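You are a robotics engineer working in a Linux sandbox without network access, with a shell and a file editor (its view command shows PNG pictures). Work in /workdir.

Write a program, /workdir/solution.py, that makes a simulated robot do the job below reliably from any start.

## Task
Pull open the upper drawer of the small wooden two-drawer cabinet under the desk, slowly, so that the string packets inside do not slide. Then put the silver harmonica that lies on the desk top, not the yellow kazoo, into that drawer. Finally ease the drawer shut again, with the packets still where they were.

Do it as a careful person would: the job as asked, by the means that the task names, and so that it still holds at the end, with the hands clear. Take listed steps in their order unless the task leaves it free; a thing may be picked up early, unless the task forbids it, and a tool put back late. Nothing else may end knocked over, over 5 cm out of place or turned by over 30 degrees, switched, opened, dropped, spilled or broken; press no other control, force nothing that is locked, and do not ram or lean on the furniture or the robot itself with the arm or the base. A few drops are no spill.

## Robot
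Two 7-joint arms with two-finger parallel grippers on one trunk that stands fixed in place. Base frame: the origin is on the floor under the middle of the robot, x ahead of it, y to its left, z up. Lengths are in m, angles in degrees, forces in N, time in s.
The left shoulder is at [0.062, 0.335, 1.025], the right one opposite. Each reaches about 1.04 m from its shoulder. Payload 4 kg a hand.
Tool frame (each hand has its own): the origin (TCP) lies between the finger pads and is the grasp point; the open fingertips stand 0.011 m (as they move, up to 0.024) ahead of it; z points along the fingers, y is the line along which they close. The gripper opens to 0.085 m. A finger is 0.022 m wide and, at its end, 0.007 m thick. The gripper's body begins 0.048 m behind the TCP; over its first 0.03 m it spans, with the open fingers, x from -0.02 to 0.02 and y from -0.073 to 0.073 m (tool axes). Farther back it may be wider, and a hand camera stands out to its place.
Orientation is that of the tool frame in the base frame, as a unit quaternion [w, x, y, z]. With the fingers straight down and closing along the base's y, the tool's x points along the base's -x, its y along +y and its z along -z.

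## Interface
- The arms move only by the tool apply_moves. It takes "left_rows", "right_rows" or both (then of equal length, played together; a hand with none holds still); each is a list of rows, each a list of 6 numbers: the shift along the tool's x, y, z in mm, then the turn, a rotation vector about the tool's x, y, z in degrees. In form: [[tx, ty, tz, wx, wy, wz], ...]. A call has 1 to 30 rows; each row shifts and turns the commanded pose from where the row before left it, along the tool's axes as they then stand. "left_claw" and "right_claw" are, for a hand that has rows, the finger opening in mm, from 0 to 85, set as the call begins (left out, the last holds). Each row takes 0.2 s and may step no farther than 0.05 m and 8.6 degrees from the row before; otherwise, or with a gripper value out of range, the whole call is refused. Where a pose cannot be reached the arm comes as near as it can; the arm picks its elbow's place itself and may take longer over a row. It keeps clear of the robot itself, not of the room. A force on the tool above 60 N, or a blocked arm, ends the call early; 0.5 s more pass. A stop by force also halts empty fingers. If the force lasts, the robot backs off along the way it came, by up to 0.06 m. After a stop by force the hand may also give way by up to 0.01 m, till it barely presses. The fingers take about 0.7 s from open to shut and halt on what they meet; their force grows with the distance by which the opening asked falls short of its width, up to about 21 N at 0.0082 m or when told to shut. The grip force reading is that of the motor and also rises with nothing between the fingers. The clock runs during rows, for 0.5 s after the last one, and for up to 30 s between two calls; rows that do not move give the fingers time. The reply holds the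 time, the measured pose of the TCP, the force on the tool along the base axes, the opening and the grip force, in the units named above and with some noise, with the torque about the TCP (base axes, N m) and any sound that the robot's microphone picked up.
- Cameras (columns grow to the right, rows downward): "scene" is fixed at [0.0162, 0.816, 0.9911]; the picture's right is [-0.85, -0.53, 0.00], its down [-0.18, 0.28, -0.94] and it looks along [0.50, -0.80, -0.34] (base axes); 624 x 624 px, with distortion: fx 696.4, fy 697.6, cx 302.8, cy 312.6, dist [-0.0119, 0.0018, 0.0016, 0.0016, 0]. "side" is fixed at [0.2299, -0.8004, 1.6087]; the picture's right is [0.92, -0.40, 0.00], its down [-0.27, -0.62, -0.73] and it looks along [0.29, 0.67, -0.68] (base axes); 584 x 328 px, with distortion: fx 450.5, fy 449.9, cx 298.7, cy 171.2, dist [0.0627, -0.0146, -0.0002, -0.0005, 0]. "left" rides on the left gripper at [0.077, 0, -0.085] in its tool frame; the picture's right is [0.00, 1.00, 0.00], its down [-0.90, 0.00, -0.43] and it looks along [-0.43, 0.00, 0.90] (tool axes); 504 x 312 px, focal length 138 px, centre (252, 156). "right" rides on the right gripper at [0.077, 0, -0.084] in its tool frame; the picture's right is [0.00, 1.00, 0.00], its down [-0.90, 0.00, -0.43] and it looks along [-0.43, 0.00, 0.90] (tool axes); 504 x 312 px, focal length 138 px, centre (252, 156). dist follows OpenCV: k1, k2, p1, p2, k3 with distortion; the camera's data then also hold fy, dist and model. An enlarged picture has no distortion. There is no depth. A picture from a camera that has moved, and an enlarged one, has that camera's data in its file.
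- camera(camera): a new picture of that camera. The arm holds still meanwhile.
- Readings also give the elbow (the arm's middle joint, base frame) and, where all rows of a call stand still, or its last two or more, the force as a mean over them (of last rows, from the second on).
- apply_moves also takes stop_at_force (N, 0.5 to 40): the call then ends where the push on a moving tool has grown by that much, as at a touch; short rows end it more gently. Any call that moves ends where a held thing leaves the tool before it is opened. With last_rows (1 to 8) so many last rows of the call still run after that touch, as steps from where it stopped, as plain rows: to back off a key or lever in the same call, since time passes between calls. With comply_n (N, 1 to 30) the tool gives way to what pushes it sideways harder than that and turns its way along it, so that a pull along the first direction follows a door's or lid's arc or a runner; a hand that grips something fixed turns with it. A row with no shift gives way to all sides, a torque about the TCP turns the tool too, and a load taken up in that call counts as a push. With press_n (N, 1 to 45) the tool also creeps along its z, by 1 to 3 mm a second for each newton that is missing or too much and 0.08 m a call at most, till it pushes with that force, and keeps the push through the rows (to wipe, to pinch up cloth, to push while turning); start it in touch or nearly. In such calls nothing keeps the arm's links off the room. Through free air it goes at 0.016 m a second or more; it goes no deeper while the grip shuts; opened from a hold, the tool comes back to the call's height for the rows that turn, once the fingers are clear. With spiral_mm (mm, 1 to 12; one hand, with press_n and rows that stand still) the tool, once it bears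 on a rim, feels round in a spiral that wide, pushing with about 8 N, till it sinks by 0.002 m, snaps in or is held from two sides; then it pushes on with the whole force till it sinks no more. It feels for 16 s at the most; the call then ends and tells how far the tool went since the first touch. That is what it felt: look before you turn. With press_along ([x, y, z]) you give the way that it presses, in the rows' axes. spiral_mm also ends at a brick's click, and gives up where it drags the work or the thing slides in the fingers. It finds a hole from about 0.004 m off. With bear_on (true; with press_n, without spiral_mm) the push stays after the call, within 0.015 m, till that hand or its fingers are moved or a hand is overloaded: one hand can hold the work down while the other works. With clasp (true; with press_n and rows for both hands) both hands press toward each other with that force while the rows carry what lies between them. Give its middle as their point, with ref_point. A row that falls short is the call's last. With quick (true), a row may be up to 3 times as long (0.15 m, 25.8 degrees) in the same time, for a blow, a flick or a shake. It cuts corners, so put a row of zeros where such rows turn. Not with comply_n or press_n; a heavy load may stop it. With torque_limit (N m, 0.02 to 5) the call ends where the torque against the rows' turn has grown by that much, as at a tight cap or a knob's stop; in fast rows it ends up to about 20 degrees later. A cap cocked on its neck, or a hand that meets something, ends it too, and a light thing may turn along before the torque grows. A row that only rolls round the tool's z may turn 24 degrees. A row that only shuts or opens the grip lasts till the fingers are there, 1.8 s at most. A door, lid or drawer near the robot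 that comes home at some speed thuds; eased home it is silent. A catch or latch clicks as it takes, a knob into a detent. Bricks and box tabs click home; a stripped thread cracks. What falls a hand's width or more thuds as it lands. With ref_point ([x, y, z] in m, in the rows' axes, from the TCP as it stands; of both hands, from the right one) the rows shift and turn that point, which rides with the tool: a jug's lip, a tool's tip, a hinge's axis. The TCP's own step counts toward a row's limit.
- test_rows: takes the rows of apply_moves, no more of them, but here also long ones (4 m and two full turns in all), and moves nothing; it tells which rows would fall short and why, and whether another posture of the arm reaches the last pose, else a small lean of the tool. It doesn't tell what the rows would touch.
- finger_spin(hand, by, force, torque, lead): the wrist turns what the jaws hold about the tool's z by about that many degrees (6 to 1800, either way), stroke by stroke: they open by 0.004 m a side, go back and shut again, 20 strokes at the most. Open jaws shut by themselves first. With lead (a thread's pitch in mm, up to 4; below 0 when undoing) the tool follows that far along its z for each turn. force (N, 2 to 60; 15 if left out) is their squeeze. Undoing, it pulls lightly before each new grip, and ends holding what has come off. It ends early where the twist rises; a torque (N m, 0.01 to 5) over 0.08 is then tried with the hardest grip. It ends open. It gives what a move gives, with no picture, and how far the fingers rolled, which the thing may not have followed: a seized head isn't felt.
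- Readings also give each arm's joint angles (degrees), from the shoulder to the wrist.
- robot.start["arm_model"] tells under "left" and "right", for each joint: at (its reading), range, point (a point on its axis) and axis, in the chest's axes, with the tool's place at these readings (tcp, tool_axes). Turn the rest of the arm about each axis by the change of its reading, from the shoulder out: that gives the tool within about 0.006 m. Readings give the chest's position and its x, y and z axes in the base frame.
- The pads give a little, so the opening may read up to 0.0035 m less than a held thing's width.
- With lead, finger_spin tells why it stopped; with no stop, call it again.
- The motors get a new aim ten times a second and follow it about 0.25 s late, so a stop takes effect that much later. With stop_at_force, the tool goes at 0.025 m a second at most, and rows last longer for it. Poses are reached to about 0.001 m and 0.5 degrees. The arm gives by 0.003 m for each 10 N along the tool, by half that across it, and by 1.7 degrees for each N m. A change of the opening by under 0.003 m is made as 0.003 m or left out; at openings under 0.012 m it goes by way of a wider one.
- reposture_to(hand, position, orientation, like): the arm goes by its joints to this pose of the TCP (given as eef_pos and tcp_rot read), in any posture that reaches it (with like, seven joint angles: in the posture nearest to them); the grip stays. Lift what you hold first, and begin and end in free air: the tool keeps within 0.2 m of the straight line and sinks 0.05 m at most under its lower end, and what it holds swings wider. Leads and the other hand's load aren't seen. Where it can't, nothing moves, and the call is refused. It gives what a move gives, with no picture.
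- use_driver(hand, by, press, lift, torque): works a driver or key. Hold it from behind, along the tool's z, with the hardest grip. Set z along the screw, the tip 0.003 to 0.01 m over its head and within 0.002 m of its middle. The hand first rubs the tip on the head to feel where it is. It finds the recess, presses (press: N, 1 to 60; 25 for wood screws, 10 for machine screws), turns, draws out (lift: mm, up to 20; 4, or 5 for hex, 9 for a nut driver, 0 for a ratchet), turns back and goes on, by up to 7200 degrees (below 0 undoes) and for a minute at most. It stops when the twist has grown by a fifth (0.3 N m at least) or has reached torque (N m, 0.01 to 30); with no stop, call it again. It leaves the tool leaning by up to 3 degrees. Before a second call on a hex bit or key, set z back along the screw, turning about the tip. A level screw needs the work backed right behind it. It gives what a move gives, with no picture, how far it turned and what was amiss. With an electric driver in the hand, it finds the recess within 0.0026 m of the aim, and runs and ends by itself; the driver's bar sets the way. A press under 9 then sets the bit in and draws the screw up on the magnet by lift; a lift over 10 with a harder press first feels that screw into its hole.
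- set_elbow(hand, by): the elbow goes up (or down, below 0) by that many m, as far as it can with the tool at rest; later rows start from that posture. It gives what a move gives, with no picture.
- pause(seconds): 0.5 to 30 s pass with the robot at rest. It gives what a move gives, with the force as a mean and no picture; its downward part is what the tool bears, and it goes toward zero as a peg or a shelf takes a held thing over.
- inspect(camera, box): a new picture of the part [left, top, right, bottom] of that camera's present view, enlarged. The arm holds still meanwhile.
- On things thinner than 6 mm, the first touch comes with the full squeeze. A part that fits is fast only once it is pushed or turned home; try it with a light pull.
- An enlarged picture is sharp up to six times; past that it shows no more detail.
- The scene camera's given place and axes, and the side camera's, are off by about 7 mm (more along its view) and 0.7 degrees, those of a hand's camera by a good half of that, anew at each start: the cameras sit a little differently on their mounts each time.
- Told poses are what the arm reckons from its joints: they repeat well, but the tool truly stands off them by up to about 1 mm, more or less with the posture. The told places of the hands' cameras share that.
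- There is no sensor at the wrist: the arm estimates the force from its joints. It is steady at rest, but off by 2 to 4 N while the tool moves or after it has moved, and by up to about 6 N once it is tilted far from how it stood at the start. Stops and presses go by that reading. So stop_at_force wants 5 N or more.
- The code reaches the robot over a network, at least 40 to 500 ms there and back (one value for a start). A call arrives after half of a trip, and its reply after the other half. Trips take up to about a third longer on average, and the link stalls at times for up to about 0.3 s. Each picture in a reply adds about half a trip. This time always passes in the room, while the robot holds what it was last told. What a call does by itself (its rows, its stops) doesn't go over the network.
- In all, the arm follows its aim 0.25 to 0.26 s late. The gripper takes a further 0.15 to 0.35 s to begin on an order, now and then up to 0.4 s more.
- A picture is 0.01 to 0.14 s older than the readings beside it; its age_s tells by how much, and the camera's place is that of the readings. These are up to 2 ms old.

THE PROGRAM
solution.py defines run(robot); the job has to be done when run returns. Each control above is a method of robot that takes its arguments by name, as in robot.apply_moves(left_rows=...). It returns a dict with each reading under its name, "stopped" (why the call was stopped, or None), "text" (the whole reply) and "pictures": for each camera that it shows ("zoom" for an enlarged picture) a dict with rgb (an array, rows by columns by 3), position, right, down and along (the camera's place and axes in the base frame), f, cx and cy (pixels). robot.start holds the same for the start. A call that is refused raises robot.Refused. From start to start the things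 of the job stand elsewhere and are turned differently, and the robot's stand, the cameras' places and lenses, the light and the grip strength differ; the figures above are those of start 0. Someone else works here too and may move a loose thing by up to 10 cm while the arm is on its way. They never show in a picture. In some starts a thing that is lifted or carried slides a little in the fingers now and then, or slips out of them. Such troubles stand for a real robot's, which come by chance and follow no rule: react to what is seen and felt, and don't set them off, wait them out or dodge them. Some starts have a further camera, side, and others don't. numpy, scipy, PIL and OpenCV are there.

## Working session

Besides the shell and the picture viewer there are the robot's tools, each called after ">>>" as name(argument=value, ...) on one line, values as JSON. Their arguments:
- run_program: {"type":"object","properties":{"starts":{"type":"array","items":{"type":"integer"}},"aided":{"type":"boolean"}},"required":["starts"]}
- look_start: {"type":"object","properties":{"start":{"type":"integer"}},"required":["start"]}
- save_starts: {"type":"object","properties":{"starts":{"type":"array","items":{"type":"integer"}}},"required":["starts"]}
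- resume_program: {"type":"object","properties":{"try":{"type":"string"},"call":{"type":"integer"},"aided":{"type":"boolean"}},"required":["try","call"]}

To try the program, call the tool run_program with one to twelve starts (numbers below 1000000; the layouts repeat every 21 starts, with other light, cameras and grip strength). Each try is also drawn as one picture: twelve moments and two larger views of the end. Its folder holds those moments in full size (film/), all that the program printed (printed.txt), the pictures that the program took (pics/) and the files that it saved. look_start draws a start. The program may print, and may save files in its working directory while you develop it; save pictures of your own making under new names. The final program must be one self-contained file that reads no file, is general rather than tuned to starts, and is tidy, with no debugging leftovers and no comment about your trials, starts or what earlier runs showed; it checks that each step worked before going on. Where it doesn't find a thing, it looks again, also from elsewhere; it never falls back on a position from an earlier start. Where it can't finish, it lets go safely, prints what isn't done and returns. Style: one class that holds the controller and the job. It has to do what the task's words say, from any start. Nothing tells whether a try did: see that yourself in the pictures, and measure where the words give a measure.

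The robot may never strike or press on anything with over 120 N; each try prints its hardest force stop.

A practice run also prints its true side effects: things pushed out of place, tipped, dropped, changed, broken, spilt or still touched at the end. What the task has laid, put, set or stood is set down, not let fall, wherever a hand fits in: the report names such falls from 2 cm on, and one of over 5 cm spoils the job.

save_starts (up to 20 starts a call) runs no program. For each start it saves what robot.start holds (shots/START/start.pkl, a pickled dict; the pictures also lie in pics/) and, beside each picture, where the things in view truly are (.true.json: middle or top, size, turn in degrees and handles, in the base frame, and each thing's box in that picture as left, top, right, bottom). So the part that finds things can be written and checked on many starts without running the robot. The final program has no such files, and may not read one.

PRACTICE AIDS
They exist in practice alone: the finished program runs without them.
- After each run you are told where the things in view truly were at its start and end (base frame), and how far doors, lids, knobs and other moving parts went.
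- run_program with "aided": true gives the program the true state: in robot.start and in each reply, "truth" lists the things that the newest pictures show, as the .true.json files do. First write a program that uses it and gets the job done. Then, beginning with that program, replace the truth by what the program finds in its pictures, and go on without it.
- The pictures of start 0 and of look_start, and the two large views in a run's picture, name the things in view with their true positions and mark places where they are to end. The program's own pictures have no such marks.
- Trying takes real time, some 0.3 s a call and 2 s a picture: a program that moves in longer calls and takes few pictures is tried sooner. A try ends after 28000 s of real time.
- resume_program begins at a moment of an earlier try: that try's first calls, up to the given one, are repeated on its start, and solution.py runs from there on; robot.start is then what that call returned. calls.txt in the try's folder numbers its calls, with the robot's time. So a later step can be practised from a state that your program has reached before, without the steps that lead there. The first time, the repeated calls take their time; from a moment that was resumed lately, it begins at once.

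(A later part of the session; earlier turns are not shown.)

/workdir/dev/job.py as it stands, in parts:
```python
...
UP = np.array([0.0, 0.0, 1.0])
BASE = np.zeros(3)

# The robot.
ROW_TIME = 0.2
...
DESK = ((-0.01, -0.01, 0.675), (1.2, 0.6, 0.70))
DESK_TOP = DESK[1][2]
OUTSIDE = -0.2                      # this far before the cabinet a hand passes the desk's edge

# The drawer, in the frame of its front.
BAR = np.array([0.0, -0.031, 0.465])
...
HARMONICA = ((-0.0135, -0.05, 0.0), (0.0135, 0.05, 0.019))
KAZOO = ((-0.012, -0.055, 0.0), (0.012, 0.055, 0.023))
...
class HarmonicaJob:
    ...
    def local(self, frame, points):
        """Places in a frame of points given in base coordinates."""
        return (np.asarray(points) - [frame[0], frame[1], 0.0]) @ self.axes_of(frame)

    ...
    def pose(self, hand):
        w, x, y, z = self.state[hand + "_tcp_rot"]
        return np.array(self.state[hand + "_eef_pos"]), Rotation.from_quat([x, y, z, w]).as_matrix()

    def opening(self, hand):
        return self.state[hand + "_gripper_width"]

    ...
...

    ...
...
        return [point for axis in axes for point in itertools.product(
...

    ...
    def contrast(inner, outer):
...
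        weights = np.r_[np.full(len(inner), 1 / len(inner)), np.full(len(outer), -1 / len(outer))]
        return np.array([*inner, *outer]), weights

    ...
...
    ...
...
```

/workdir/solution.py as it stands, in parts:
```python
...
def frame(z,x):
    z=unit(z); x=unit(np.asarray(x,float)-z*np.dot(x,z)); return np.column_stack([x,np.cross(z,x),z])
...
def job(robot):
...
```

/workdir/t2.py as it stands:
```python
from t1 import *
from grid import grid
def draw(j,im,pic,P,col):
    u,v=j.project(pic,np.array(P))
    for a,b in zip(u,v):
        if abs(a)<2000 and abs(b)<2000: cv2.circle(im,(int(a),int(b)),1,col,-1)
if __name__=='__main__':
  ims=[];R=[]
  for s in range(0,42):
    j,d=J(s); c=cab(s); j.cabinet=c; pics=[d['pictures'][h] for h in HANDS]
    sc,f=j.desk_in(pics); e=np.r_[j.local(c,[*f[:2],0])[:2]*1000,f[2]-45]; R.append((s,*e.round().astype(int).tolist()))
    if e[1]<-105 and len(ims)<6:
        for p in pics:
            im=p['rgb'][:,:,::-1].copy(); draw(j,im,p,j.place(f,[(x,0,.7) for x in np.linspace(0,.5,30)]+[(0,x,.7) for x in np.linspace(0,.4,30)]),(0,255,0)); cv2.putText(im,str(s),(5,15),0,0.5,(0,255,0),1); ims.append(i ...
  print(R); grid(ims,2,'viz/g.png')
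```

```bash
        """An enlarged picture of the surroundings of a point that lies in the hand's present view."""
        shape = np.array(picture["rgb"].shape[1::-1])
        share = np.clip(size * picture["f"] / np.linalg.norm(point - picture["position"]) / shape[1], 1 / 6, 1)
        corner = np.clip(self.project(picture, point) - share * shape / 2, 0, (1 - share) * shape)
        box = [int(pixel) for pixel in (*corner, *(corner + share * shape))]
        return self.masked(hand, self.call("inspect", camera=hand, box=box)["pictures"]["zoom"])

    def masked(self, hand, picture):
        position, axes = self.pose(hand)
        balls = self.hand_shape(self.opening(hand))[0]
        centres = position + balls[:, :3] @ axes.T - picture["position"]
        rows, columns = np.indices(picture["rgb"].shape[:2])[..., None] + 0.5
        rays = ((columns - picture["cx"]) * picture["right"] + (rows - picture["cy"]) * picture["down"]
                + picture["f"] * picture["along"])
        rays /= np.linalg.norm(rays, axis=-1, keepdims=True)
        grazing = np.sqrt((centres ** 2).sum(axis=1) - (balls[:, 3] + 0.004) ** 2)
        return dict(picture, clear=(rays @ centres.T < grazing).all(axis=-1).astype(np.uint8))

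    @staticmethod
    def project(picture, points):
        """Columns and rows of base points; those behind the camera fall outside the picture."""
        rays = points - picture["position"]
        depth = np.maximum(rays @ picture["along"], 1e-4)
        return (picture["cx"] + picture["f"] * (rays @ picture["right"]) / depth,
                picture["cy"] + picture["f"] * (rays @ picture["down"]) / depth)

    def sample(self, picture, image, points):
        """Values at base points of an image made from the picture."""
        columns, rows = self.project(picture, points)
        return ndimage.map_coordinates(image, [rows - 0.5, columns - 0.5], order=1, mode="nearest")

    @staticmethod
    def colours(rgb):
        """Red, green and blue, slightly smoothed."""
        return cv2.GaussianBlur(rgb.astype(np.float32), (0, 0), 1.0).transpose(2, 0, 1) + 5

    def flatten(self, picture, corner, right, down, size, step):
        """The part of a plane that begins at the corner, as a camera facing it would show it."""
        along, offset = np.cross(right, down), corner - picture["position"]
        across, downward = ((np.arange(round(length / step)) + 0.5) * step for length in size)
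        points = corner + across[:, None] * right + downward[:, None, None] * down
        columns, rows = (np.float32(pixels - 0.5) for pixels in self.project(picture, points))
        return dict(rgb=cv2.remap(picture["rgb"], columns, rows, cv2.INTER_LINEAR, borderMode=cv2.BORDER_REPLICATE),
                    clear=cv2.remap(picture["clear"], columns, rows, cv2.INTER_NEAREST),
                    position=picture["position"], right=right, down=down, along=along,
                    f=offset @ along / step, cx=-(offset @ right) / step, cy=-(offset @ down) / step)

    def from_above(self, picture, frame, window, height):
        """A level window in a frame, 2 mm to the pixel, with inward at the top."""
        (left, right), (near, far) = window
        axes = self.axes_of(frame)
        return self.flatten(picture, self.place(frame, [left, far, height]), axes[:, 0], -axes[:, 1],
                            (right - left, far - near), 0.002)

    @staticmethod
    def box_edges(box, inset, axes):
        """Points on those edges of a shrunk box that run along the given axes."""
        spans = list(zip(np.add(box[0], inset), np.subtract(box[1], inset)))
        return [point for axis in axes for point in itertools.product(
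            *(np.linspace(*span, 8)[1:-1] if k == axis else span for k, span in enumerate(spans)))]

    @staticmethod
    def contrast(inner, outer):
        """Probe points and weights that take the mean at the outer points from that at the inner ones."""
        weights = np.r_[np.full(len(inner), 1 / len(inner)), np.full(len(outer), -1 / len(outer))]
        return np.array([*inner, *outer]), weights

    def match(self, views, probes, frame, window, turns, step, count=1):
        """Where probes agree best with the views, as a list of (score, frame), best first.

        views are (picture, feature image) pairs; probes(margin) gives points and their
        weights. The window and the turns are searched on a grid, then the best are refined.
        """
        def feature(points):
            return sum(self.sample(picture, image, points) for picture, image in views) / len(views)

        def cost(free, points, weights):
            return -feature(self.place(self.shifted(frame, *free), points)) @ weights

        points, weights = probes(1.2 * step)
        pad = int(np.hypot(points[:, 0], points[:, 1]).max() / step) + 2
        rights, inwards = (np.arange(low - pad * step, high + (pad + 0.5) * step, step) for low, high in window)
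        maps = {z: feature(self.grid(frame, rights, inwards, z)) for z in set(points[:, 2])}
        scores = np.zeros((len(turns), len(rights) - 2 * pad, len(inwards) - 2 * pad), np.float32)
        for score, turn in zip(scores, turns):
            cells = np.rint(self.place((0, 0, 90 + turn), points)[:, :2] / step).astype(int) + pad
            for (i, j), z, weight in zip(cells, points[:, 2], weights.tolist()):
                score += weight * maps[z][i:i + score.shape[0], j:j + score.shape[1]]
        peaks = np.argwhere(scores == ndimage.maximum_filter(scores, size=(9, 13, 13)))
        found = []
        for k, i, j in peaks[np.argsort(-scores[tuple(peaks.T)])[:count]]:
            free = np.array([rights[i + pad], inwards[j + pad], turns[k]])[:3 if len(turns) > 1 else 2]
            for margin in (step, 0.5 * step):
                simplex = np.vstack([free, free + np.diag([margin, margin, 2.0][:len(free)])])
                free = optimize.minimize(cost, free, probes(margin), method="Nelder-Mead",
                                         options=dict(initial_simplex=simplex, xatol=0.01, fatol=1e-3)).x
            found.append((-cost(free, *probes(step)), self.shifted(frame, *free)))
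        return sorted(found, key=lambda entry: -entry[0])

    # ---------------------------------------------------------------- finding things

    def cabinets_in(self, pictures):
        """Frames in which a wooden box of the cabinet's size stands out from the floor, best first."""
        def outline(inset):
            return [point for point in self.box_edges(CABINET, inset, (0, 1, 2)) if point[1] < 0.5]

        views = []
        for picture in pictures:
            _, green, blue = self.colours(picture["rgb"])
            views.append((picture, np.clip((green - blue) / (green + blue) / 0.15, -1, 1)))
        found = self.match(views, lambda margin: self.contrast(outline(margin), outline(-margin)),
                           BASE, ((-0.8, 0.8), (0.2, 1.2)), np.arange(-120, 121, 4), 0.0125, count=4)
        return [frame for score, frame in found if score > 0.35]

    def front_in(self, picture, front, slack):
        """The frame of the drawer's front near the given one, by the edges of its handle, or None."""
        flat = self.flatten(picture, self.place(front, BAR + [-0.16, 0, 0.16]),
                            self.axes_of(front)[:, 0], -UP, (0.32, 0.32), 0.001)
        shade = np.log(self.colours(flat["rgb"])[1] + 5)
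        edges = np.hypot(*(k * ndimage.gaussian_filter(shade, (1.0, 3.0), order=(k, 0)) for k in (1, 2)))
        edges = np.tanh(ndimage.gaussian_filter(edges, 2.0) / 0.08) * flat["clear"]
        on_bar = [BAR + [x, 0, z] for x in np.linspace(-0.044, 0.044, 9) for z in (-0.004, 0, 0.004)]
        beside = [BAR + [x, 0, z] for x in np.linspace(-0.03, 0.03, 5) for z in (-0.014, 0.014)]
        beside += [BAR + [x, 0, z] for x in (-0.085, -0.062, 0.062, 0.085) for z in (-0.004, 0, 0.004)]
        score, frame = self.match([(flat, edges)], lambda _: self.contrast(on_bar, beside),
                                  front, ((-slack, slack),) * 2, [0], 0.002)[0]
        return frame if score > 0.5 else None

    def desk_in(self, pictures):
        """The frame of the desk's corner over the cabinet, by its bright top, or None."""
        def edges(*insets):
            return [point for inset in insets for along in np.linspace(0.03, 0.3, 20)
                    for point in ((along, inset, DESK_TOP), (inset, along, DESK_TOP))]

        views = []
        over_cabinet = self.grid(self.cabinet, np.linspace(0, 0.4, 20), np.linspace(-0.1, 0.3, 20), DESK_TOP)
        for picture in pictures:
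            light = self.colours(picture["rgb"]).sum(axis=0)
            level = np.percentile(self.sample(picture, light, over_cabinet), 85)
            views.append((picture, np.minimum(light / level, 1.0) ** 2))
        probes = self.contrast(edges(0.005, 0.015, 0.025), edges(-0.005, -0.015, -0.025))
        score, frame = self.match(views, lambda _: probes, self.cabinet, ((-0.12, 0.15), (-0.2, 0.05)), [0], 0.005)[0]
        return frame if score > 0.15 else None

    def lying_in(self, flat, feature, box, frame, window, height):
        """The frame of a long box that lies at a height and shows in the feature image, or None."""
        box = np.add(box, height * UP)

        def probes(margin):
            return self.contrast(self.box_edges(box, margin, (0, 1)), self.box_edges(box, -margin, (0, 1)))

        score, found = self.match([(flat, np.clip(feature, 0, 1) * flat["clear"])], probes,
                                  frame, window, np.arange(0, 180, 6), 0.004, count=3)[0]
        return found if score > 0.3 else None

    def things_in(self, picture, frame, window, height, before=None):
        """Frames of the harmonica and the kazoo on a level surface, each None if it isn't seen.

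        The harmonica is darker or greyer than the ground, the kazoo yellower. The ground is
        what surrounds them, or else what a picture taken before shows there.
        """
        around = np.add(window, (-0.09, 0.09))
        flat = self.from_above(picture, frame, around, height)
        if before is None:
            nearest = ndimage.distance_transform_edt(flat["clear"] == 0, return_distances=False, return_indices=True)
            ground = cv2.medianBlur(flat["rgb"][tuple(nearest)], 61)
        else:
            ground = self.from_above(before, frame, around, height)["rgb"]
        (red, _, blue), (ground_red, _, ground_blue) = self.colours(flat["rgb"]), self.colours(ground)
        darker, greyer = (1 - red / ground_red) / 0.35, (blue / red - ground_blue / ground_red) / 0.3
        return (self.lying_in(flat, darker + greyer, HARMONICA, frame, window, height),
                self.lying_in(flat, -1.5 * greyer - np.maximum(darker, 0), KAZOO, frame, window, height))

    def drawer_floor_in(self, picture):
        """The colours of the drawer's floor, front first, as multiples of the colour at its front."""
        window = ((-0.14, 0.14), (DRAWER_INSIDE + 0.02, self.travel))
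        colours = self.colours(self.from_above(picture, self.front, window, DRAWER_FLOOR)["rgb"])[:, ::-1]
        return colours / np.median(colours[:, :25], axis=(1, 2), keepdims=True)

    def packets_in(self, picture):
        """A mask of the coloured packets on the drawer's pale floor."""
        floor = self.drawer_floor_in(picture)
        return floor.max(axis=0) > 1.35 * floor.min(axis=0)

    # ---------------------------------------------------------------- the drawer

    def find_cabinet(self):
        """Find the cabinet by its outline, and tell its front by the handle."""
        pictures = {hand: self.masked(hand, self.robot.start["pictures"][hand]) for hand in HANDS}
        for heading, pitch in ((0, 65), (35, 55), (-35, 55), (None, None)):
            for guess in self.cabinets_in(pictures.values()):
                def facing(hand):
                    offset = self.local(guess, pictures[hand]["position"]) - BAR
                    return -offset[1] / np.linalg.norm(offset)

                hand = max(HANDS, key=facing)
                if facing(hand) > 0.15:
                    closer = self.look_closer(hand, pictures[hand], self.place(guess, BAR), 0.35)
                    self.cabinet = self.front_in(closer, guess, 0.04)
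                    if self.cabinet is not None:
                        self.pictures = list(pictures.values())
                        return
            if heading is not None:
                for hand in HANDS:
                    view = self.at_height(self.shoulder(hand) * [1, 0.7, 1] + [0.4, 0, 0], SWING_HEIGHT + 0.05)
                    self.swing(hand, view, self.pointing(heading, pitch))
                pictures = {hand: self.look(hand) for hand in HANDS}
        raise RuntimeError("the cabinet was not found")

    def handle_axes(self, hand):
        """Tool axes that take the bar from above and below, as squarely as the reach allows, or None."""
        for slant in sorted(range(-40, 41, 5), key=abs):
            axes = self.pointing(self.cabinet[2], 35) @ Rotation.from_euler("ZY", [90, slant], degrees=True).as_matrix()
            if self.stretch(hand, self.place(self.cabinet, BAR) - 0.006 * axes[:, 2], axes) < REACH:
                return axes
        return None

    def choose_hands(self):
        """The arm in line with the drawer pulls it, if it reaches; the one beside it carries."""
        in_line, self.carrier = sorted(HANDS, key=lambda hand: abs(self.local(self.cabinet, self.shoulder(hand))[0]))
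        self.puller = next((hand for hand in (in_line, self.carrier) if self.handle_axes(hand) is not None), None)
        if self.puller is None:
            raise RuntimeError("neither hand reaches the handle")

    def way_to_handle(self, axes):
        """Points that lead from beside the desk's edge to just before the handle."""
        before = self.place(self.front, BAR) - 0.075 * axes[:, 2]
        over_front = [self.at_height(before + 0.03 * axes[:, 2], 0.575)] if self.travel > 0.05 else []
        return [self.place(self.cabinet, [0.0, OUTSIDE, 0.6]), *over_front, before]

    def take_handle(self):
        hand, axes = self.puller, self.handle_axes(self.puller)
        inward = self.axes_of(self.cabinet)[:, 1]
        first, *others = self.way_to_handle(axes)
        self.swing(hand, first, axes)
        for point in others:
            self.go(hand, point, axes, speed=0.12, opening=0.03)
        for aside in (0.0, 0.02, -0.02):
            if aside:
                self.go(hand, others[-1] + aside * axes[:, 0] - 0.02 * axes[:, 2], axes, speed=0.06)
            front = self.front_in(self.look(hand), self.front, 0.025)
            if front is None:
                continue
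            grip = self.place(front, BAR) - 0.006 * axes[:, 2]
            self.go(hand, grip - 0.035 * axes[:, 2] - 0.003 * inward, axes, speed=0.08)
            if not self.feel(hand, grip - 0.003 * inward):
                if self.grip_pose is not None:
                    grip = self.grip_pose
                elif self.feel(hand, grip + 0.02 * inward, speed=0.015):
                    grip = self.pose(hand)[0] - 0.003 * inward
                self.move(hand, grip, axes, speed=0.02)
                self.set_fingers(hand, 0.0)
                if self.holds_bar():
                    self.on_handle = True
                    if self.grip_pose is None:
                        self.shut_position = self.pose(hand)[0]
                        self.cabinet = np.array([*self.place(front, self.local(front, grip + 0.006 * axes[:, 2]) - BAR)[:2],
                                                 front[2]])
                    return
                self.set_fingers(hand, 0.03)
            self.go(hand, self.pose(hand)[0] - 0.05 * axes[:, 2], speed=0.05)
        raise RuntimeError("the handle could not be gripped")

    def holds_bar(self):
        return 0.005 < self.opening(self.puller) < 0.014

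    def slide_drawer(self, position, **options):
        """Move the hand that holds the handle and keep track of the drawer."""
        stopped = self.move(self.puller, position, **options)
        self.grip_pose = self.pose(self.puller)[0]
        self.travel = (self.shut_position - self.grip_pose) @ self.axes_of(self.cabinet)[:, 1]
        if not self.holds_bar():
            raise RuntimeError("the handle slipped from the fingers")
        return stopped

    def release_handle(self):
        """Let go of the handle and take the hand out to beside the desk's edge."""
        hand = self.puller
        self.set_fingers(hand, 0.03)
        self.on_handle = False
        position, axes = self.pose(hand)
        self.move(hand, position - 0.045 * axes[:, 2], speed=0.05, stop_at_force=12)
        for point in self.way_to_handle(axes)[-2::-1]:
            self.go(hand, point, speed=0.1)

    def open_drawer(self):
        self.find_cabinet()
        self.choose_hands()
        self.take_handle()
        inward = self.axes_of(self.cabinet)[:, 1]
        for _ in range(3):
            self.slide_drawer(self.pose(self.puller)[0] - (PULL - self.travel) * inward, speed=SLOW, comply_n=8)
            if self.travel > PULL - 0.02:
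                break
        if self.travel < PULL - 0.05:
            raise RuntimeError(f"the drawer came out by only {self.travel:.2f} m")

    def shut_drawer(self):
        if not self.on_handle:
            self.take_handle()
        inward = self.axes_of(self.cabinet)[:, 1]
        for _ in range(3):
            if self.travel > 0.03:
                self.slide_drawer(self.shut_position - 0.02 * inward, speed=SLOW, comply_n=8)
            if self.travel > 0.03:
                continue
            self.slide_drawer(self.pose(self.puller)[0] + (self.travel + 0.004) * inward, speed=CREEP, stop_at_force=12)
            if self.travel < 0.001:
                break
        self.release_handle()
        front = self.front_in(self.look(self.puller), self.cabinet, 0.05)
        if self.travel > 0.003 or (front is not None and self.local(self.cabinet, front * [1, 1, 0])[1] < -0.015):
            raise RuntimeError("the drawer still stands ajar")

    # ---------------------------------------------------------------- looking about

    def across(self, pitch):
        """Tool axes with which the carrier points across the drawer."""
        side = np.sign(self.local(self.cabinet, self.shoulder(self.carrier))[0])
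        return self.pointing(self.cabinet[2] + 90 * side, pitch)

    def look_into_drawer(self, swing=False):
        axes = self.across(65)
        position = self.place(self.cabinet, [0.0, OUTSIDE, DESK_TOP + 0.08]) - 0.12 * self.level(axes)
        if swing:
            self.swing(self.carrier, position, axes)
        else:
            self.go(self.carrier, position, axes, speed=0.2, opening=WIDE)
        return self.look(self.carrier)

    def look_over_desk(self, right, inward):
        """A picture from the carrier of the desk around a place in the cabinet's frame."""
        target = self.place(self.cabinet, [right, inward, SWING_HEIGHT])
        axes = self.pointing(self.bearing(self.carrier, target), 48)
        position = target - 0.22 * self.level(axes)
        while self.stretch(self.carrier, position, axes) > REACH - 0.03:
            position -= 0.02 * self.level(axes)
        self.go(self.carrier, position, axes, speed=0.2, opening=WIDE)
        return self.look(self.carrier)

    def survey(self):
        """See how much of the drawer's floor is free, and where the desk's corner is."""
        self.drawer_view = self.look_into_drawer(swing=True)
        taken = np.flatnonzero(self.packets_in(self.drawer_view).mean(axis=1) > 0.2)
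        self.packets_begin = DRAWER_INSIDE + 0.02 + 0.002 * taken[0] if len(taken) else self.travel
        if self.packets_begin < DRAWER_INSIDE + 0.1:
            raise RuntimeError("no free place is seen in the drawer")
        self.pictures.append(self.drawer_view)
        for target in ((0.2, 0.03), (0.1, 0.15), (0.3, -0.05)):
            self.pictures.append(self.look_over_desk(*target))
            self.desk = self.desk_in(self.pictures)
            if self.desk is not None:
                return
        raise RuntimeError("the desk's corner was not found")

    def on_desk_in(self, picture):
        """The harmonica's frame if the picture shows it on the desk; the kazoo is noted as well."""
        harmonica, kazoo = self.things_in(picture, self.desk, ((-0.01, 0.65), (-0.02, 0.5)), DESK_TOP)
        if kazoo is not None:
            self.kazoo = kazoo
        return harmonica

    def in_drawer_in(self, picture):
        window = ((-0.16, 0.16), (DRAWER_INSIDE, self.travel))
        return self.things_in(picture, self.front, window, DRAWER_FLOOR, before=self.drawer_view)[0]

    def search(self):
        """The harmonica's frame and the height of what it lies on, looked for from here, then elsewhere."""
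        frame = self.on_desk_in(self.look(self.carrier))
        for target in ((0.2, 0.03), (0.4, 0.0), (0.2, 0.3), None):
            if frame is not None:
                return frame, DESK_TOP
            if target:
                frame = self.on_desk_in(self.look_over_desk(*target))
        picture = self.look_into_drawer()
        frame = self.in_drawer_in(picture)
        if frame is not None:
            return frame, DRAWER_FLOOR
        frame = self.things_in(picture, self.cabinet, ((-0.2, 0.1), (0.0, 0.35)), CABINET_TOP, self.drawer_view)[0]
        if frame is not None:
            return frame, CABINET_TOP
        raise RuntimeError("the harmonica was not found")

    # ---------------------------------------------------------------- the harmonica

    def obstacles(self, height):
        """Boxes that the hand keeps off while it takes something that lies at a height."""
        if height == DESK_TOP:
            return [] if self.kazoo is None else [(self.kazoo, KAZOO[0], np.add(KAZOO[1], (DESK_TOP + 0.012) * UP))]
        if height == CABINET_TOP:
            return [(self.desk, *DESK)]
        return [(self.desk, *DESK), (self.cabinet, *CABINET), *((self.front, *wall) for wall in DRAWER_WALLS)]

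    def resting_pose(self, pitch):
        """The tool pose that lays the harmonica across the middle of the drawer's free floor."""
        axes = self.across(pitch)
        inward = min((DRAWER_INSIDE + self.packets_begin) / 2, self.travel + OUTSIDE + 0.02)
        position = self.place(self.front, [0.0, inward, DRAWER_FLOOR + 0.003 + self.tip_depth(axes, 0.027)])
        return position + 0.04 * self.level(axes), axes

    def entry(self, position, axes, height):
        """Where the hand waits, in the open, before it goes to a grip."""
        if height == DESK_TOP:
            return position + 0.06 * UP - 0.07 * self.level(axes)
        return position + LIFT * UP + axes[:, 2] * (DESK_TOP + 0.08 - LIFT - position[2]) / axes[2, 2]

    def plan_grip(self, frame, height):
        """The steepest and squarest grip across the harmonica that is in reach and clear, or None."""
        boxes = self.obstacles(height)
        choices = itertools.product(range(42, 91, 4), range(-36, 37, 4), (0, 180))
        for pitch, skew, flip in sorted(choices, key=lambda choice: abs(choice[0] - 70) / 15 + abs(choice[1]) / 10):
            heading = frame[2] + skew + flip
            if np.cos(np.radians(heading - self.bearing(self.carrier, frame))) < -0.1:
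                continue
            axes = self.pointing(heading, pitch)
            position = self.at_height(frame - 0.008 * axes[:, 2], height + 0.003 + self.tip_depth(axes, 0.027))
            way = np.vstack([np.linspace(position, position + LIFT * UP, 4),
                             np.linspace(position + LIFT * UP, self.entry(position, axes, height), 12)])
            if max(self.stretch(self.carrier, way, axes), self.stretch(self.carrier, *self.resting_pose(pitch))) > REACH:
                continue
            for spare in (0.04, 0.022):
                opening = min(0.027 + 0.0005 * abs(skew) + spare, WIDE)
                if self.clearance(way, axes, opening, boxes) > 0.003:
                    return position, axes, opening, pitch
        return None

    def plan_drag(self, frame):
        """A hand and its pose that put the shut fingertips on the harmonica, and the shift that brings it nearer."""
        top = self.at_height(frame, DESK_TOP + HARMONICA[1][2])
        shift = self.place(self.desk, [0.11, 0.1, top[2]]) - top
        shift *= np.clip(np.linalg.norm(shift), 0.04, 0.14) / np.linalg.norm(shift)
        outline = self.place(frame, self.box_edges(np.add(HARMONICA, DESK_TOP * UP), 0.0, (0, 1)))

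        def room(shift):
            swept = outline + np.linspace(0.1 * shift, shift, 10)[:, None]
            from_kazoo = min((self.gap(swept, box).min() for box in self.obstacles(DESK_TOP)), default=1.0)
            return min(from_kazoo, self.local(self.desk, top + shift)[:2].min() - 0.04, 0.008)

        shift = max((Rotation.from_euler("Z", turn, degrees=True).apply(shift) for turn in (0, 20, -20, 40, -40, 60, -60)),
                    key=room)
        for hand in sorted(HANDS, key=lambda hand: hand != self.carrier):
            for pitch in range(60, 25, -2):
                axes = self.pointing(self.bearing(hand, frame), pitch)
                position = top - self.fingertip(0.0) * axes[:, 2] + 0.011 * axes[:, 0]
                if self.stretch(hand, [position - 0.01 * UP, position + 0.03 * UP, position + shift], axes) < REACH:
                    return hand, position, axes, shift
        raise RuntimeError("the harmonica is out of reach")

    def drag(self, hand, position, axes, shift):
        """Slide the harmonica over the desk under the shut fingertips."""
        self.go(hand, position + 0.025 * UP, axes, speed=0.08, opening=0.0)
        self.feel(hand, position - 0.012 * UP, force=5, speed=0.02)
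        if abs(self.pose(hand)[0][2] - position[2] - 0.003) < 0.011:
            press = dict(press_n=7, press_along=(-axes[2]).tolist())
            self.move(hand, self.pose(hand)[0], **press)
            self.move(hand, self.pose(hand)[0] + shift, speed=0.04, **press)
        self.move(hand, self.pose(hand)[0] + 0.03 * UP, speed=0.05)

    def draw_back(self, hand):
        """From just over the desk, go to where the hand's camera has a clear view of that place."""
        position, axes = self.pose(hand)
        self.go(hand, self.at_height(position - 0.07 * self.level(axes), DESK_TOP + 0.09), speed=0.1, opening=WIDE)

    def holds_harmonica(self):
        return 0.014 < self.opening(self.carrier) < 0.033

    def grip(self, position, axes, opening):
        """Go down around the harmonica and shut the fingers. Returns whether they hold it."""
        hand = self.carrier
        self.go(hand, position + LIFT * UP, axes, speed=0.1, opening=opening)
        if self.feel(hand, position):
            if self.pose(hand)[0][2] > position[2] + 0.006:
                return False
            self.move(hand, self.pose(hand)[0] + 0.003 * UP, speed=0.02)
        self.set_fingers(hand, 0.0)
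        return self.holds_harmonica()

    def carry(self, pitch, height):
        """Take the held harmonica to the drawer, always over furniture, and lower it till it rests."""
        hand = self.carrier
        lifted, held_axes = self.pose(hand)
        lifted = lifted + LIFT * UP
        rest, axes = self.resting_pose(pitch)
        if height == DESK_TOP:
            via = self.place(self.desk, [0.05, 0.08, lifted[2]])
        else:
            via = self.place(self.front, [self.local(self.front, lifted)[0], self.local(self.front, rest)[1], lifted[2]])
        for position, turned, speed in ((lifted, held_axes, 0.05), (via, axes, 0.12),
                                        (self.at_height(rest, lifted[2]), axes, 0.12), (rest + LIFT * UP, axes, 0.1)):
            stopped = self.move(hand, position, turned, speed=speed)
            if not self.holds_harmonica() or stopped:
                self.set_fingers(hand, 0.0)
                if not self.holds_harmonica():
                    return False
            self.check_arrival(hand, position, stopped)
        for force in (5, 10):
            self.feel(hand, rest - 0.005 * UP, force=force, speed=0.02)
            if self.pose(hand)[0][2] < rest[2] + 0.005:
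                break
        return self.holds_harmonica()

    def leave_drawer(self):
        """Take the carrier out to above the desk's level, by the middle of the free floor."""
        hand = self.carrier
        position = self.pose(hand)[0]
        rest = self.resting_pose(60)[0]
        if position[2] < DRAWER_FLOOR + 0.06:
            position = self.at_height(position, DRAWER_FLOOR + 0.075)
            self.go(hand, position, speed=0.05)
        if np.linalg.norm((position - rest)[:2]) > 0.02:
            self.go(hand, self.at_height(rest, position[2]), speed=0.08)
        self.go(hand, self.at_height(rest, DESK_TOP + 0.08))

    def bring_nearer(self, frame):
        """Drag the harmonica to where the carrier can grip it, once a close look confirms its place."""
        hand, position, axes, _ = self.plan_drag(frame)
        view = self.entry(position, axes, DESK_TOP)
        if hand == self.carrier:
            self.go(hand, view, axes, opening=WIDE)
        else:
            if self.on_handle:
                self.release_handle()
            self.park(self.carrier)
            self.swing(hand, view, axes)
            self.set_fingers(hand, WIDE)
        frame = self.on_desk_in(self.look(hand))
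        if frame is not None:
            plan = self.plan_drag(frame)
            if plan[0] == hand:
                self.drag(*plan)
                self.draw_back(hand)
        if hand != self.carrier:
            self.park(hand)

    def park(self, hand):
        """Hold a hand up before its shoulder, out of the other's way."""
        position = self.at_height(self.shoulder(hand) + [0.45, 0.0, 0.0], SWING_HEIGHT + 0.05)
        self.swing(hand, position, self.pointing(0, 65))

    def put_harmonica_in(self):
        hand = self.carrier
        if self.puller == hand:
            self.release_handle()
        self.survey()
        frame, height = self.search()
        for _ in range(20):
            plan = self.plan_grip(frame, height)
            if plan is None:
                if height != DESK_TOP:
                    raise RuntimeError("the harmonica fell where the fingers do not fit")
                self.bring_nearer(frame)
                frame, height = self.search()
                continue
            position, axes, opening, pitch = plan
            entry = self.entry(position, axes, height)
            self.go(hand, entry, axes, opening=WIDE if height == DESK_TOP else opening)
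            if height == DESK_TOP:
                before, (frame, height) = frame, self.search()
                plan = self.plan_grip(frame, height)
                if plan is None or np.linalg.norm(self.entry(*plan[:2], height) - self.pose(hand)[0]) > 0.035:
                    continue
                position, axes, opening, pitch = plan
            if not self.grip(position, axes, opening):
                self.set_fingers(hand, opening)
                self.go(hand, position + LIFT * UP, speed=0.05)
                self.go(hand, entry, opening=WIDE if height == DESK_TOP else opening)
            elif self.carry(pitch, height):
                self.set_fingers(hand, 0.045)
                self.leave_drawer()
                picture = self.look_into_drawer()
                if self.in_drawer_in(picture) is None:
                    print("The harmonica was set down in the drawer, but the picture does not confirm it.")
                self.park(hand)
                return
            elif self.pose(hand)[0][2] > DESK_TOP + 0.01:
                self.draw_back(hand)
            else:
                self.leave_drawer()
            frame, height = self.search()
        raise RuntimeError("the harmonica could not be held")

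    # ---------------------------------------------------------------- the job

    def work(self):
        steps = [("open the drawer", self.open_drawer),
                 ("put the harmonica in it", self.put_harmonica_in),
                 ("shut the drawer", self.shut_drawer)]
        for done, (_, step) in enumerate(steps):
            try:
                step()
            except (RuntimeError, self.robot.Refused) as trouble:
                print(f"Not done: {', '.join(name for name, _ in steps[done:])} ({trouble}).")
                return
        print("Done: the harmonica lies in the drawer and the drawer is shut.")


def run(robot):
    HarmonicaJob(robot).work()
E
cat > t4.py <<'E'
from t2 import *
ims=[]
def prep(j,D,tag,hand='left'):
    p,R=D[tag]['pose']; q=Rotation.from_matrix(R).as_quat(); j.state[hand+'_eef_pos']=p; j.state[hand+'_tcp_rot']=[q[3],*q[:3]]
    j.state[hand+'_gripper_width']=0.027 if tag[:4] in('held','carr') else 0.03 if 'bar' in tag else 0.045 if tag=='placed' else 0.085
    return j.masked(hand,D[tag]['pic'])
j,d=J(0); print(j.pointing(0,90).round(2), j.level(j.pointing(30,50)).round(2), (j.pointing(45,35)@Rotation.from_euler('ZY',[90,0],degrees=True).as_matrix()).round(2))
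for h in HANDS:
  for P,R in (([0.5,0.05,0.9],j.pointing(45,35)@Rotation.from_euler('ZY',[90,0],degrees=True).as_matrix()),([0.44,0.13,0.9],j.pointing(-45,65)),([0.51,0.335*(1 if h=='left' else -1),0.95],j.pointing(0,65))):
    t=time.time(); q=j.posture(h,np.array(P),R); print(h,q.round(),(j.tool_at(h,q)[0]-P).round(3),round(time.time()-t,2))
for run in('008_start1','008_start2','008_start19'):
    D=pickle.load(open(f'runs/{run}/data.pkl','rb')); s=int(run.split('start')[1]); j,d=J(s); j.cabinet=c=cab(s); j.travel=0.34 if s!=1 else 0.169
    sc=[]; m=j.match
    def mm(v,*a,**k):
        r=m(v,*a,**k); sc.append((v[0],[round(float(x[0]),2) for x in r])); return r
    j.match=mm
    j.drawer_view=prep(j,D,'drawer'); j.desk=j.desk_in([j.drawer_view,prep(j,D,'desk')]); print(run,'desk',sc[-1][1],j.local(c,j.desk*[1,1,0]).round(3),np.flatnonzero(j.packets_in(j.drawer_view).mean(1)>.2)[:1]*.002+.05)
    for tag in D:
        if tag in('desk','drawer2') or (tag[:3] in('pre','pos')):
            p=prep(j,D,tag); t=time.time(); f=j.on_desk_in(p) if tag!='drawer2' else j.in_drawer_in(p); t=time.time()-t
            T=[x for x in D[tag]['truth'] if 'harmonica' in x['name']]
            print(' ',tag,sc[-2][1],sc[-1][1],None if f is None or not T else ((f[:2]-T[0]['centre'][:2])*1000).round(1),None if f is None or not T else round((f[2]-T[0]['yaw']+90)%180-90,1),round(t,2))
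            if len(ims)<12 and tag in('desk','pre0','pre_drag0','drawer2'):
                fl=sc[-2][0][0]; im=fl['rgb'][:,:,::-1].copy(); im[fl['clear']==0]=im[fl['clear']==0]//2+np.uint8([0,80,0])
                ims.append(np.hstack([im,np.uint8(np.dstack([sc[-2][0][1],sc[-2][0][1]/2+sc[-1][0][1]/2,sc[-1][0][1]])*255)]))
grid(ims,2,'viz/g.png',0.8)
E
python3 t4.py
```

```text
[[ 1.  0.  0.]
 [ 0. -1.  0.]
 [ 0.  0. -1.]] [ 0.87  0.5  -0.  ] [[ 0.71 -0.41  0.58]
 [-0.71 -0.41  0.58]
 [ 0.   -0.82 -0.57]]
left [ 60.  48.   0.  89.  55.  74. -47.] [ 0. -0.  0.] 0.02
left [ 20.  16.  -0. 127. -35.  18.  57.] [ 0. -0.  0.] 0.01
left [ -1.  11.  -0. 120.  -1.  24.   2.] [ 0. -0.  0.] 0.01
right [ 37.  33.  -0. 129.  10. -37. -94.] [-0.  0. -0.] 0.02
right [  62.   51.    0.   59.   24.   79. -114.] [0. 0. 0.] 0.02
right [ -1.  11.  -0. 120.  -1.  24.   2.] [0. 0. 0.] 0.01
008_start1 desk [0.44] [ 0.035 -0.099  0.   ] [0.05]
  desk [0.5, 0.48, 0.48] [0.49, 0.49, 0.31] [-9.7 -0.8] 1.1 0.24
  pre0 [0.88, 0.34, 0.23] [0.44, 0.44, 0.24] [-3.7  0.3] -0.1 0.33
  drawer2 [0.44, 0.41, 0.39] [0.56, 0.49, 0.4] [ 67.5 181.6] 60.3 0.16
008_start2 desk [0.45] [ 0.034 -0.097  0.   ] [0.196]
  desk [0.63, 0.51, 0.37] [0.38, 0.38, 0.31] [ 6.4 -6.2] 0.7 0.32
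  pre_drag0 [0.82, 0.3, 0.28] [0.35, 0.35, 0.26] [-1.9  1.4] 1.2 0.23
  post_drag0 [0.87, 0.39, 0.38] [0.48, 0.48, 0.22] [-2.4  0.4] 0.3 0.33
  pre1 [0.88, 0.33, 0.32] [0.49, 0.49, 0.27] [-1.9  0.6] 0.6 0.3
  drawer2 [0.47, 0.25, 0.21] [0.18, 0.17, 0.14] [-6.9 -1.2] -0.0 0.17
008_start19 desk [0.37] [ 0.109 -0.048  0.   ] [0.086]
  desk [-0.0, -0.0, -0.0] [-0.0, -0.0, -0.0] None None 0.27
  pre0 [0.74, 0.27, 0.24] [0.32, 0.28, 0.2] [-0.6 -0.9] 0.8 0.31
  pre1 [0.58, 0.58, 0.21] [0.28, 0.28, 0.19] [-1.8 -1.1] -0.7 0.31
  pre2 [0.53, 0.53, 0.25] [0.31, 0.31, 0.18] [-1.1 -4.2] -1.7 0.32
  pre3 [0.6, 0.6, 0.24] [0.32, 0.32, 0.19] [-1.6 -3.4] 2.4 0.32
  drawer2 [0.49, 0.38, 0.37] [0.47, 0.26, 0.19] [-5.6  0.4] -2.6 0.19
```

View /workdir/viz/g.png

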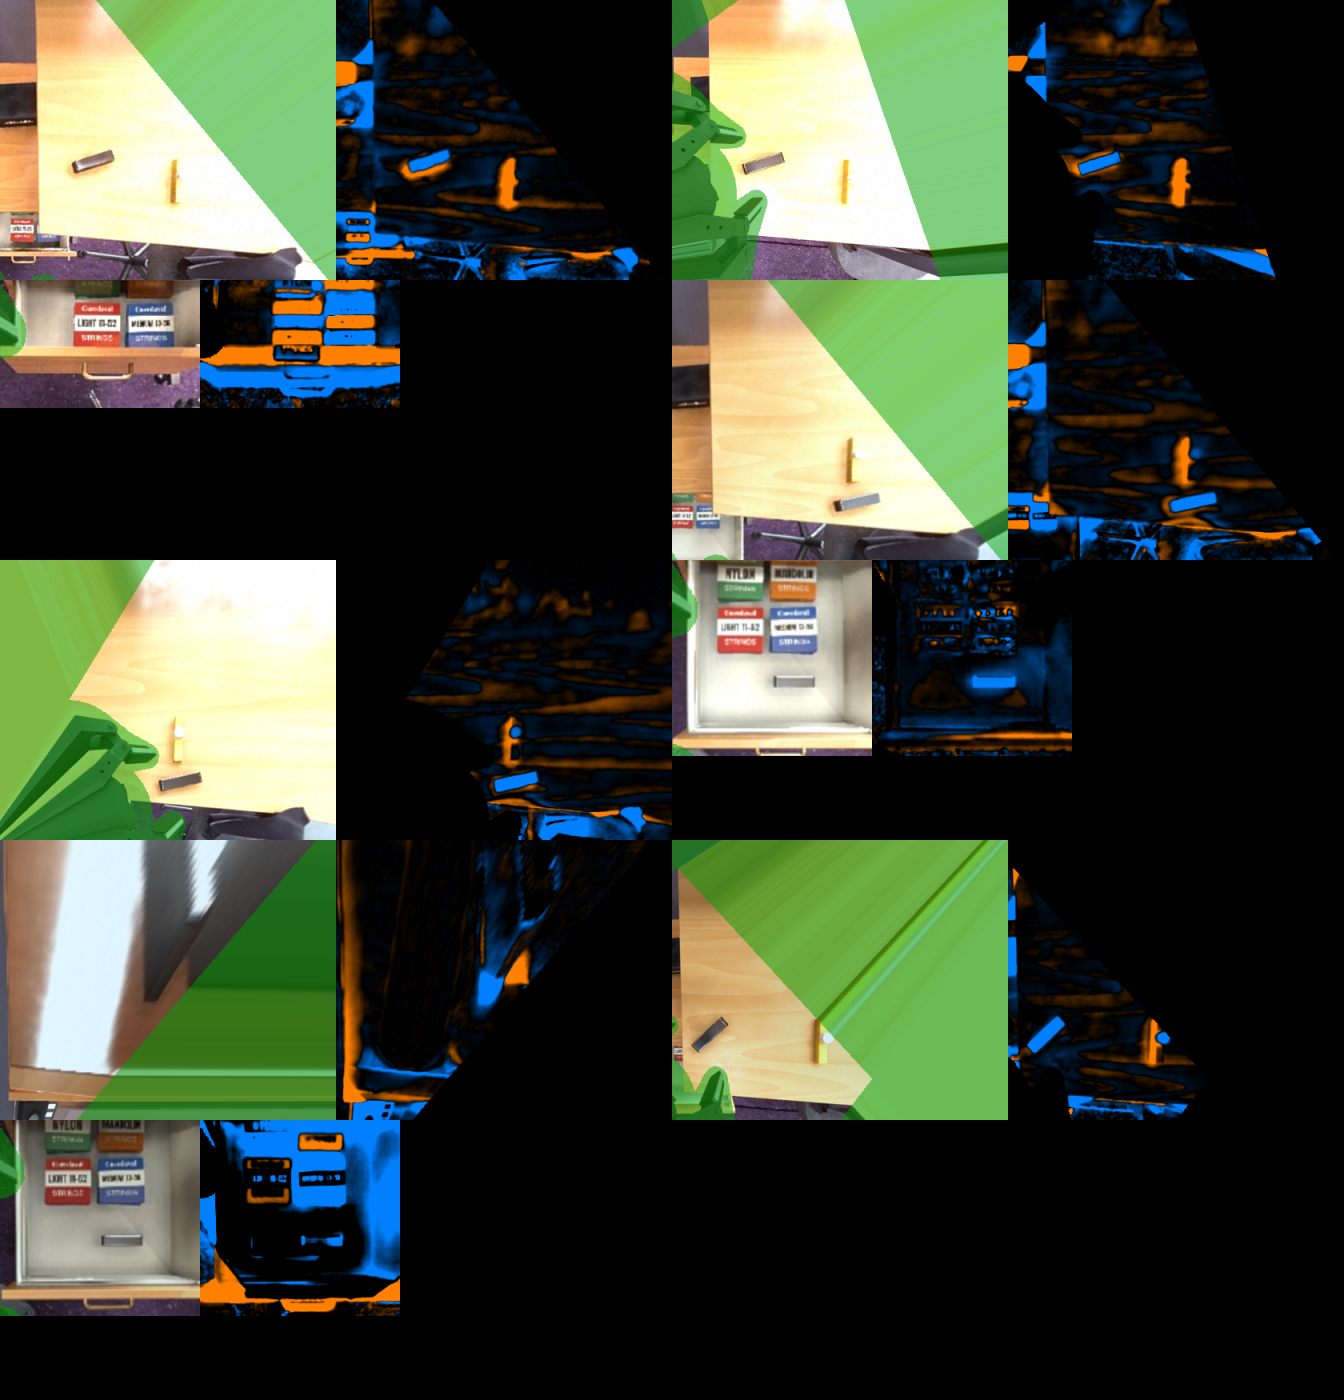

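```bash
cd /workdir && python3 - <<'E'
s=open('dev/job.py').read()
a=s.index('    def lying_in'); b=s.index('    def drawer_floor_in')
s=s[:a]+'''    def lying_in(self, view, box, frame, window, height):
        """The frame of a long box that lies at a height and shows in a view's feature image, or None."""
        box = np.add(box, height * UP)

        def probes(margin):
            return self.contrast(self.box_edges(box, margin, (0, 1)), self.box_edges(box, -margin, (0, 1)))

        score, found = self.match([view], probes, frame, window, np.arange(0, 180, 6), 0.004, count=3)[0]
        return found if score > 0.3 else None

    def things_in(self, picture, frame, window, height, before=None, flare=0.0):
        """Frames of the harmonica and the kazoo in a level window, each None if it isn't seen.

        The harmonica is darker or greyer than the ground, the kazoo yellower. The ground is
        what surrounds them, or else what a picture taken before shows there. The window's
        near side comes forward by flare for each metre to the right.
        """
        around = np.add(window, (-0.1, 0.1))
        flat = self.from_above(picture, frame, around, height)
        if before is None:
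            nearest = ndimage.distance_transform_edt(flat["clear"] == 0, return_distances=False, return_indices=True)
            ground = cv2.medianBlur(flat["rgb"][tuple(nearest)], 61)
        else:
            ground = self.from_above(before, frame, around, height)["rgb"]
        rows, columns = np.indices(flat["clear"].shape)
        right, inward = around[0, 0] + PIXEL * columns, around[1, 1] - PIXEL * rows
        counts = flat["clear"] * (right > window[0][0]) * (inward > window[1][0] - flare * right)
        colours, ground = self.colours(flat["rgb"]), self.colours(ground)
        _, greener, bluer = colours / colours[0] - ground / ground[0]
        features = ((1 - colours[0] / ground[0]) / 0.35 + bluer / 0.3, (2 * greener - bluer) / 0.2)
        window = np.add(window, ((0, 0), (-flare * window[0][1], 0)))
        return [self.lying_in((flat, np.clip(feature, 0, 1) * counts), box, frame, window, height)
                for feature, box in zip(features, (HARMONICA, KAZOO))]

'''+s[b:]
s=s.replace("(right - left, far - near), 0.002)","(right - left, far - near), PIXEL)").replace("A level window in a frame, 2 mm to the pixel, with inward at the top.","A level window in a frame, seen from above with inward at the top.")
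s=s.replace("BASE = np.zeros(3)\n","BASE = np.zeros(3)\nPIXEL = 0.002                       # of a view from above\n")
s=s.replace("DESK_TOP = DESK[1][2]\n","DESK_TOP = DESK[1][2]\nDESK_FLARE = 0.08                   # its front edge runs aslant\n")
s=s.replace("self.things_in(picture, self.desk, ((-0.01, 0.65), (-0.02, 0.5)), DESK_TOP)","self.things_in(picture, self.desk, ((0.0, 0.65), (0.0, 0.5)), DESK_TOP, flare=DESK_FLARE)")
s=s.replace("((along, inset, DESK_TOP), (inset, along, DESK_TOP))]","((along, inset - DESK_FLARE * along, DESK_TOP), (inset, along, DESK_TOP))]")
s=s.replace("0.002 * taken[0]","PIXEL * taken[0]")
open('dev/job.py','w').write(s)
E
cat > dev/hooks.py <<'E'


# ======== development wrapper (not part of the final program)
import pickle, sys, traceback
FORCE = {}
class Dev(HarmonicaJob):
    def __init__(s, robot):
        super().__init__(robot); s.f = open('log.txt', 'w'); s.kept = []; s.notes = []
    def log(s, *a): print('%.0f' % s.state['time'], *a, file=s.f, flush=True)
    def true(s, name):
        for t in s.state.get('truth') or []:
            if name in t['name']: return t
    def call(s, control, **kw):
        o = super().call(control, **kw)
        if o.get('pictures'):
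            s.kept.append(dict(pic=list(o['pictures'].values())[0], truth=o.get('truth'), by=[f.name for f in traceback.extract_stack()[-6:-1]], cam=kw.get('camera'),
                state={k: v for k, v in s.state.items() if k.startswith(('left_', 'right_', 'time'))}, cabinet=s.cabinet, desk=s.desk, travel=s.travel))
        return o
    def tell(s, hand, what, position, stopped):
        p, R = s.pose(hand); by = [f.name for f in traceback.extract_stack()[:-2] if f.name not in ('go', 'feel', 'move', 'swing')][-1]
        loc = s.local(s.cabinet, p) if s.cabinet is not None else p
        s.log(hand[0].upper(), by, what, 'at', *np.rint(loc * 1000).astype(int), 'miss %.0f' % (1000 * np.linalg.norm(p - position)), 'F', *np.rint(s.state[hand + '_contact_force']).astype(int),
              'w%.0f' % (1000 * s.opening(hand)), 'q', *np.rint(s.state[hand + '_joint angles']).astype(int), ('STOP ' + stopped.split('): ')[-1][:50]) if stopped else '')
    def move(s, hand, position, *a, **k):
        r = super().move(hand, position, *a, **k); s.tell(hand, '', position, r); return r
    def swing(s, hand, position, axes):
        super().swing(hand, position, axes); s.tell(hand, 'swung', position, None)
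    def set_fingers(s, hand, opening):
        super().set_fingers(hand, opening); s.tell(hand, 'fingers', s.pose(hand)[0], None)
    def match(s, views, probes, frame, *a, **k):
        r = super().match(views, probes, frame, *a, **k); by = traceback.extract_stack()[-2].name; f = r[0][1]; err = ''
        t = s.true('harmonica') if by == 'lying_in' else s.true('drawer') if by in ('front_in', 'cabinets_in') else None
        if t and by == 'lying_in': err = 'err %s %.0f true %s %.0f tilt %s' % (np.rint((f[:2] - t['centre'][:2]) * 1000), (f[2] - t['yaw'] + 90) % 180 - 90, np.rint(s.local(s.cabinet, t['centre']) * 1000), t['yaw'], t.get('tilt'))
        elif t: err = 'err %s %.1f' % (np.rint((s.local(f, t['handles'][0]) - BAR)[:2] * -1000), f[2] - 45)
        if by == 'lying_in':
            s.flip = not getattr(s, 'flip', False)
            if not s.flip: by, err = 'kazoo', ''
        s.log(' see', by, 'pic', len(s.kept) - 1, [round(float(x[0]), 2) for x in r], np.rint(s.local(s.cabinet, f * [1, 1, 0])[:2] * 1000) if s.cabinet is not None else '', err); return r
    def plan_grip(s, frame, height):
        r = super().plan_grip(frame, height)
        s.log(' plan', None if r is None else ('pitch', r[3], 'open', round(r[2], 3), 'skew', round((np.degrees(np.arctan2(r[1][1, 2], r[1][0, 2])) - frame[2] + 90) % 180 - 90))); return r
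    def drag(s, hand, *a): s.notes.append('drag ' + hand); return super().drag(hand, *a)
    def grip(s, *a):
        r = super().grip(*a)
        if not r: s.notes.append('nogrip')
        return r
    def carry(s, *a):
        r = super().carry(*a)
        if not r: s.notes.append('slip@%.2f' % s.pose(s.carrier)[0][2])
        return r
    def choose_hands(s):
        super().choose_hands()
        if FORCE.get('left'): s.puller = 'left'
    def survey(s):
        super().survey(); s.log(' packets', s.packets_begin, 'travel', s.travel)
def run(robot):
    j = Dev(robot)
    try: j.work()
    finally:
        print('t=%.0f' % j.state['time'], j.notes); pickle.dump(j.kept, open('kept.pkl', 'wb'))
E
cat > mk.sh <<'E'
#!/bin/bash
cd /workdir; cat dev/job.py dev/hooks.py > solution.py; [ -n "$1" ] && echo "FORCE.update($1)" >> solution.py; python3 -c "import solution" && echo built
E
chmod +x mk.sh; python3 t4.py | tail -n 18; ./mk.sh
```

```text
right [ -1.  11.  -0. 120.  -1.  24.   2.] [0. 0. 0.] 0.01
008_start1 desk [0.44] [ 0.035 -0.092  0.   ] [0.05]
  desk [0.51, 0.22, 0.17] [0.36, 0.34, 0.33] [-9.7 -0.6] 1.2 0.31
  pre0 [0.88, 0.29, 0.28] [0.48, 0.48, 0.17] [-3.7  0.2] -1.0 0.23
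  drawer2 [0.44, 0.41, 0.4] [0.56, 0.54, 0.43] [ 67.5 181.6] 60.3 0.11
008_start2 desk [0.46] [ 0.034 -0.09   0.   ] [0.196]
  desk [0.62, 0.25, 0.24] [0.3, 0.27, 0.27] [ 6.5 -6.1] -0.6 0.23
  pre_drag0 [0.81, 0.3, 0.28] [0.46, 0.28, 0.22] [-2.   1.3] 2.1 0.22
  post_drag0 [0.87, 0.33, 0.32] [0.17, 0.14, 0.14] [-2.4  0.4] -0.0 0.23
  pre1 [0.88, 0.33, 0.33] [0.31, 0.18, 0.14] [-1.8  0.5] 0.7 0.23
  drawer2 [0.47, 0.25, 0.21] [0.19, 0.16, 0.15] [-6.9 -1.2] -0.0 0.12
008_start19 desk [0.4] [ 0.11  -0.035  0.   ] [0.086]
  desk [-0.0, -0.0, -0.0] [-0.0, -0.0, -0.0] None None 0.19
  pre0 [0.36, 0.36, 0.31] [0.21, 0.18, 0.14] [  7.6 -20.5] 43.9 0.22
  pre1 [0.36, 0.36, 0.24] [0.24, 0.24, 0.17] [ 10.3 -13.6] 14.0 0.24
  pre2 [0.25, 0.21, 0.21] [0.29, 0.29, 0.12] None None 0.26
  pre3 [0.26, 0.21, 0.21] [0.29, 0.23, 0.1] None None 0.25
  drawer2 [0.49, 0.38, 0.37] [0.41, 0.37, 0.36] [-5.6  0.4] -2.6 0.12
built
```

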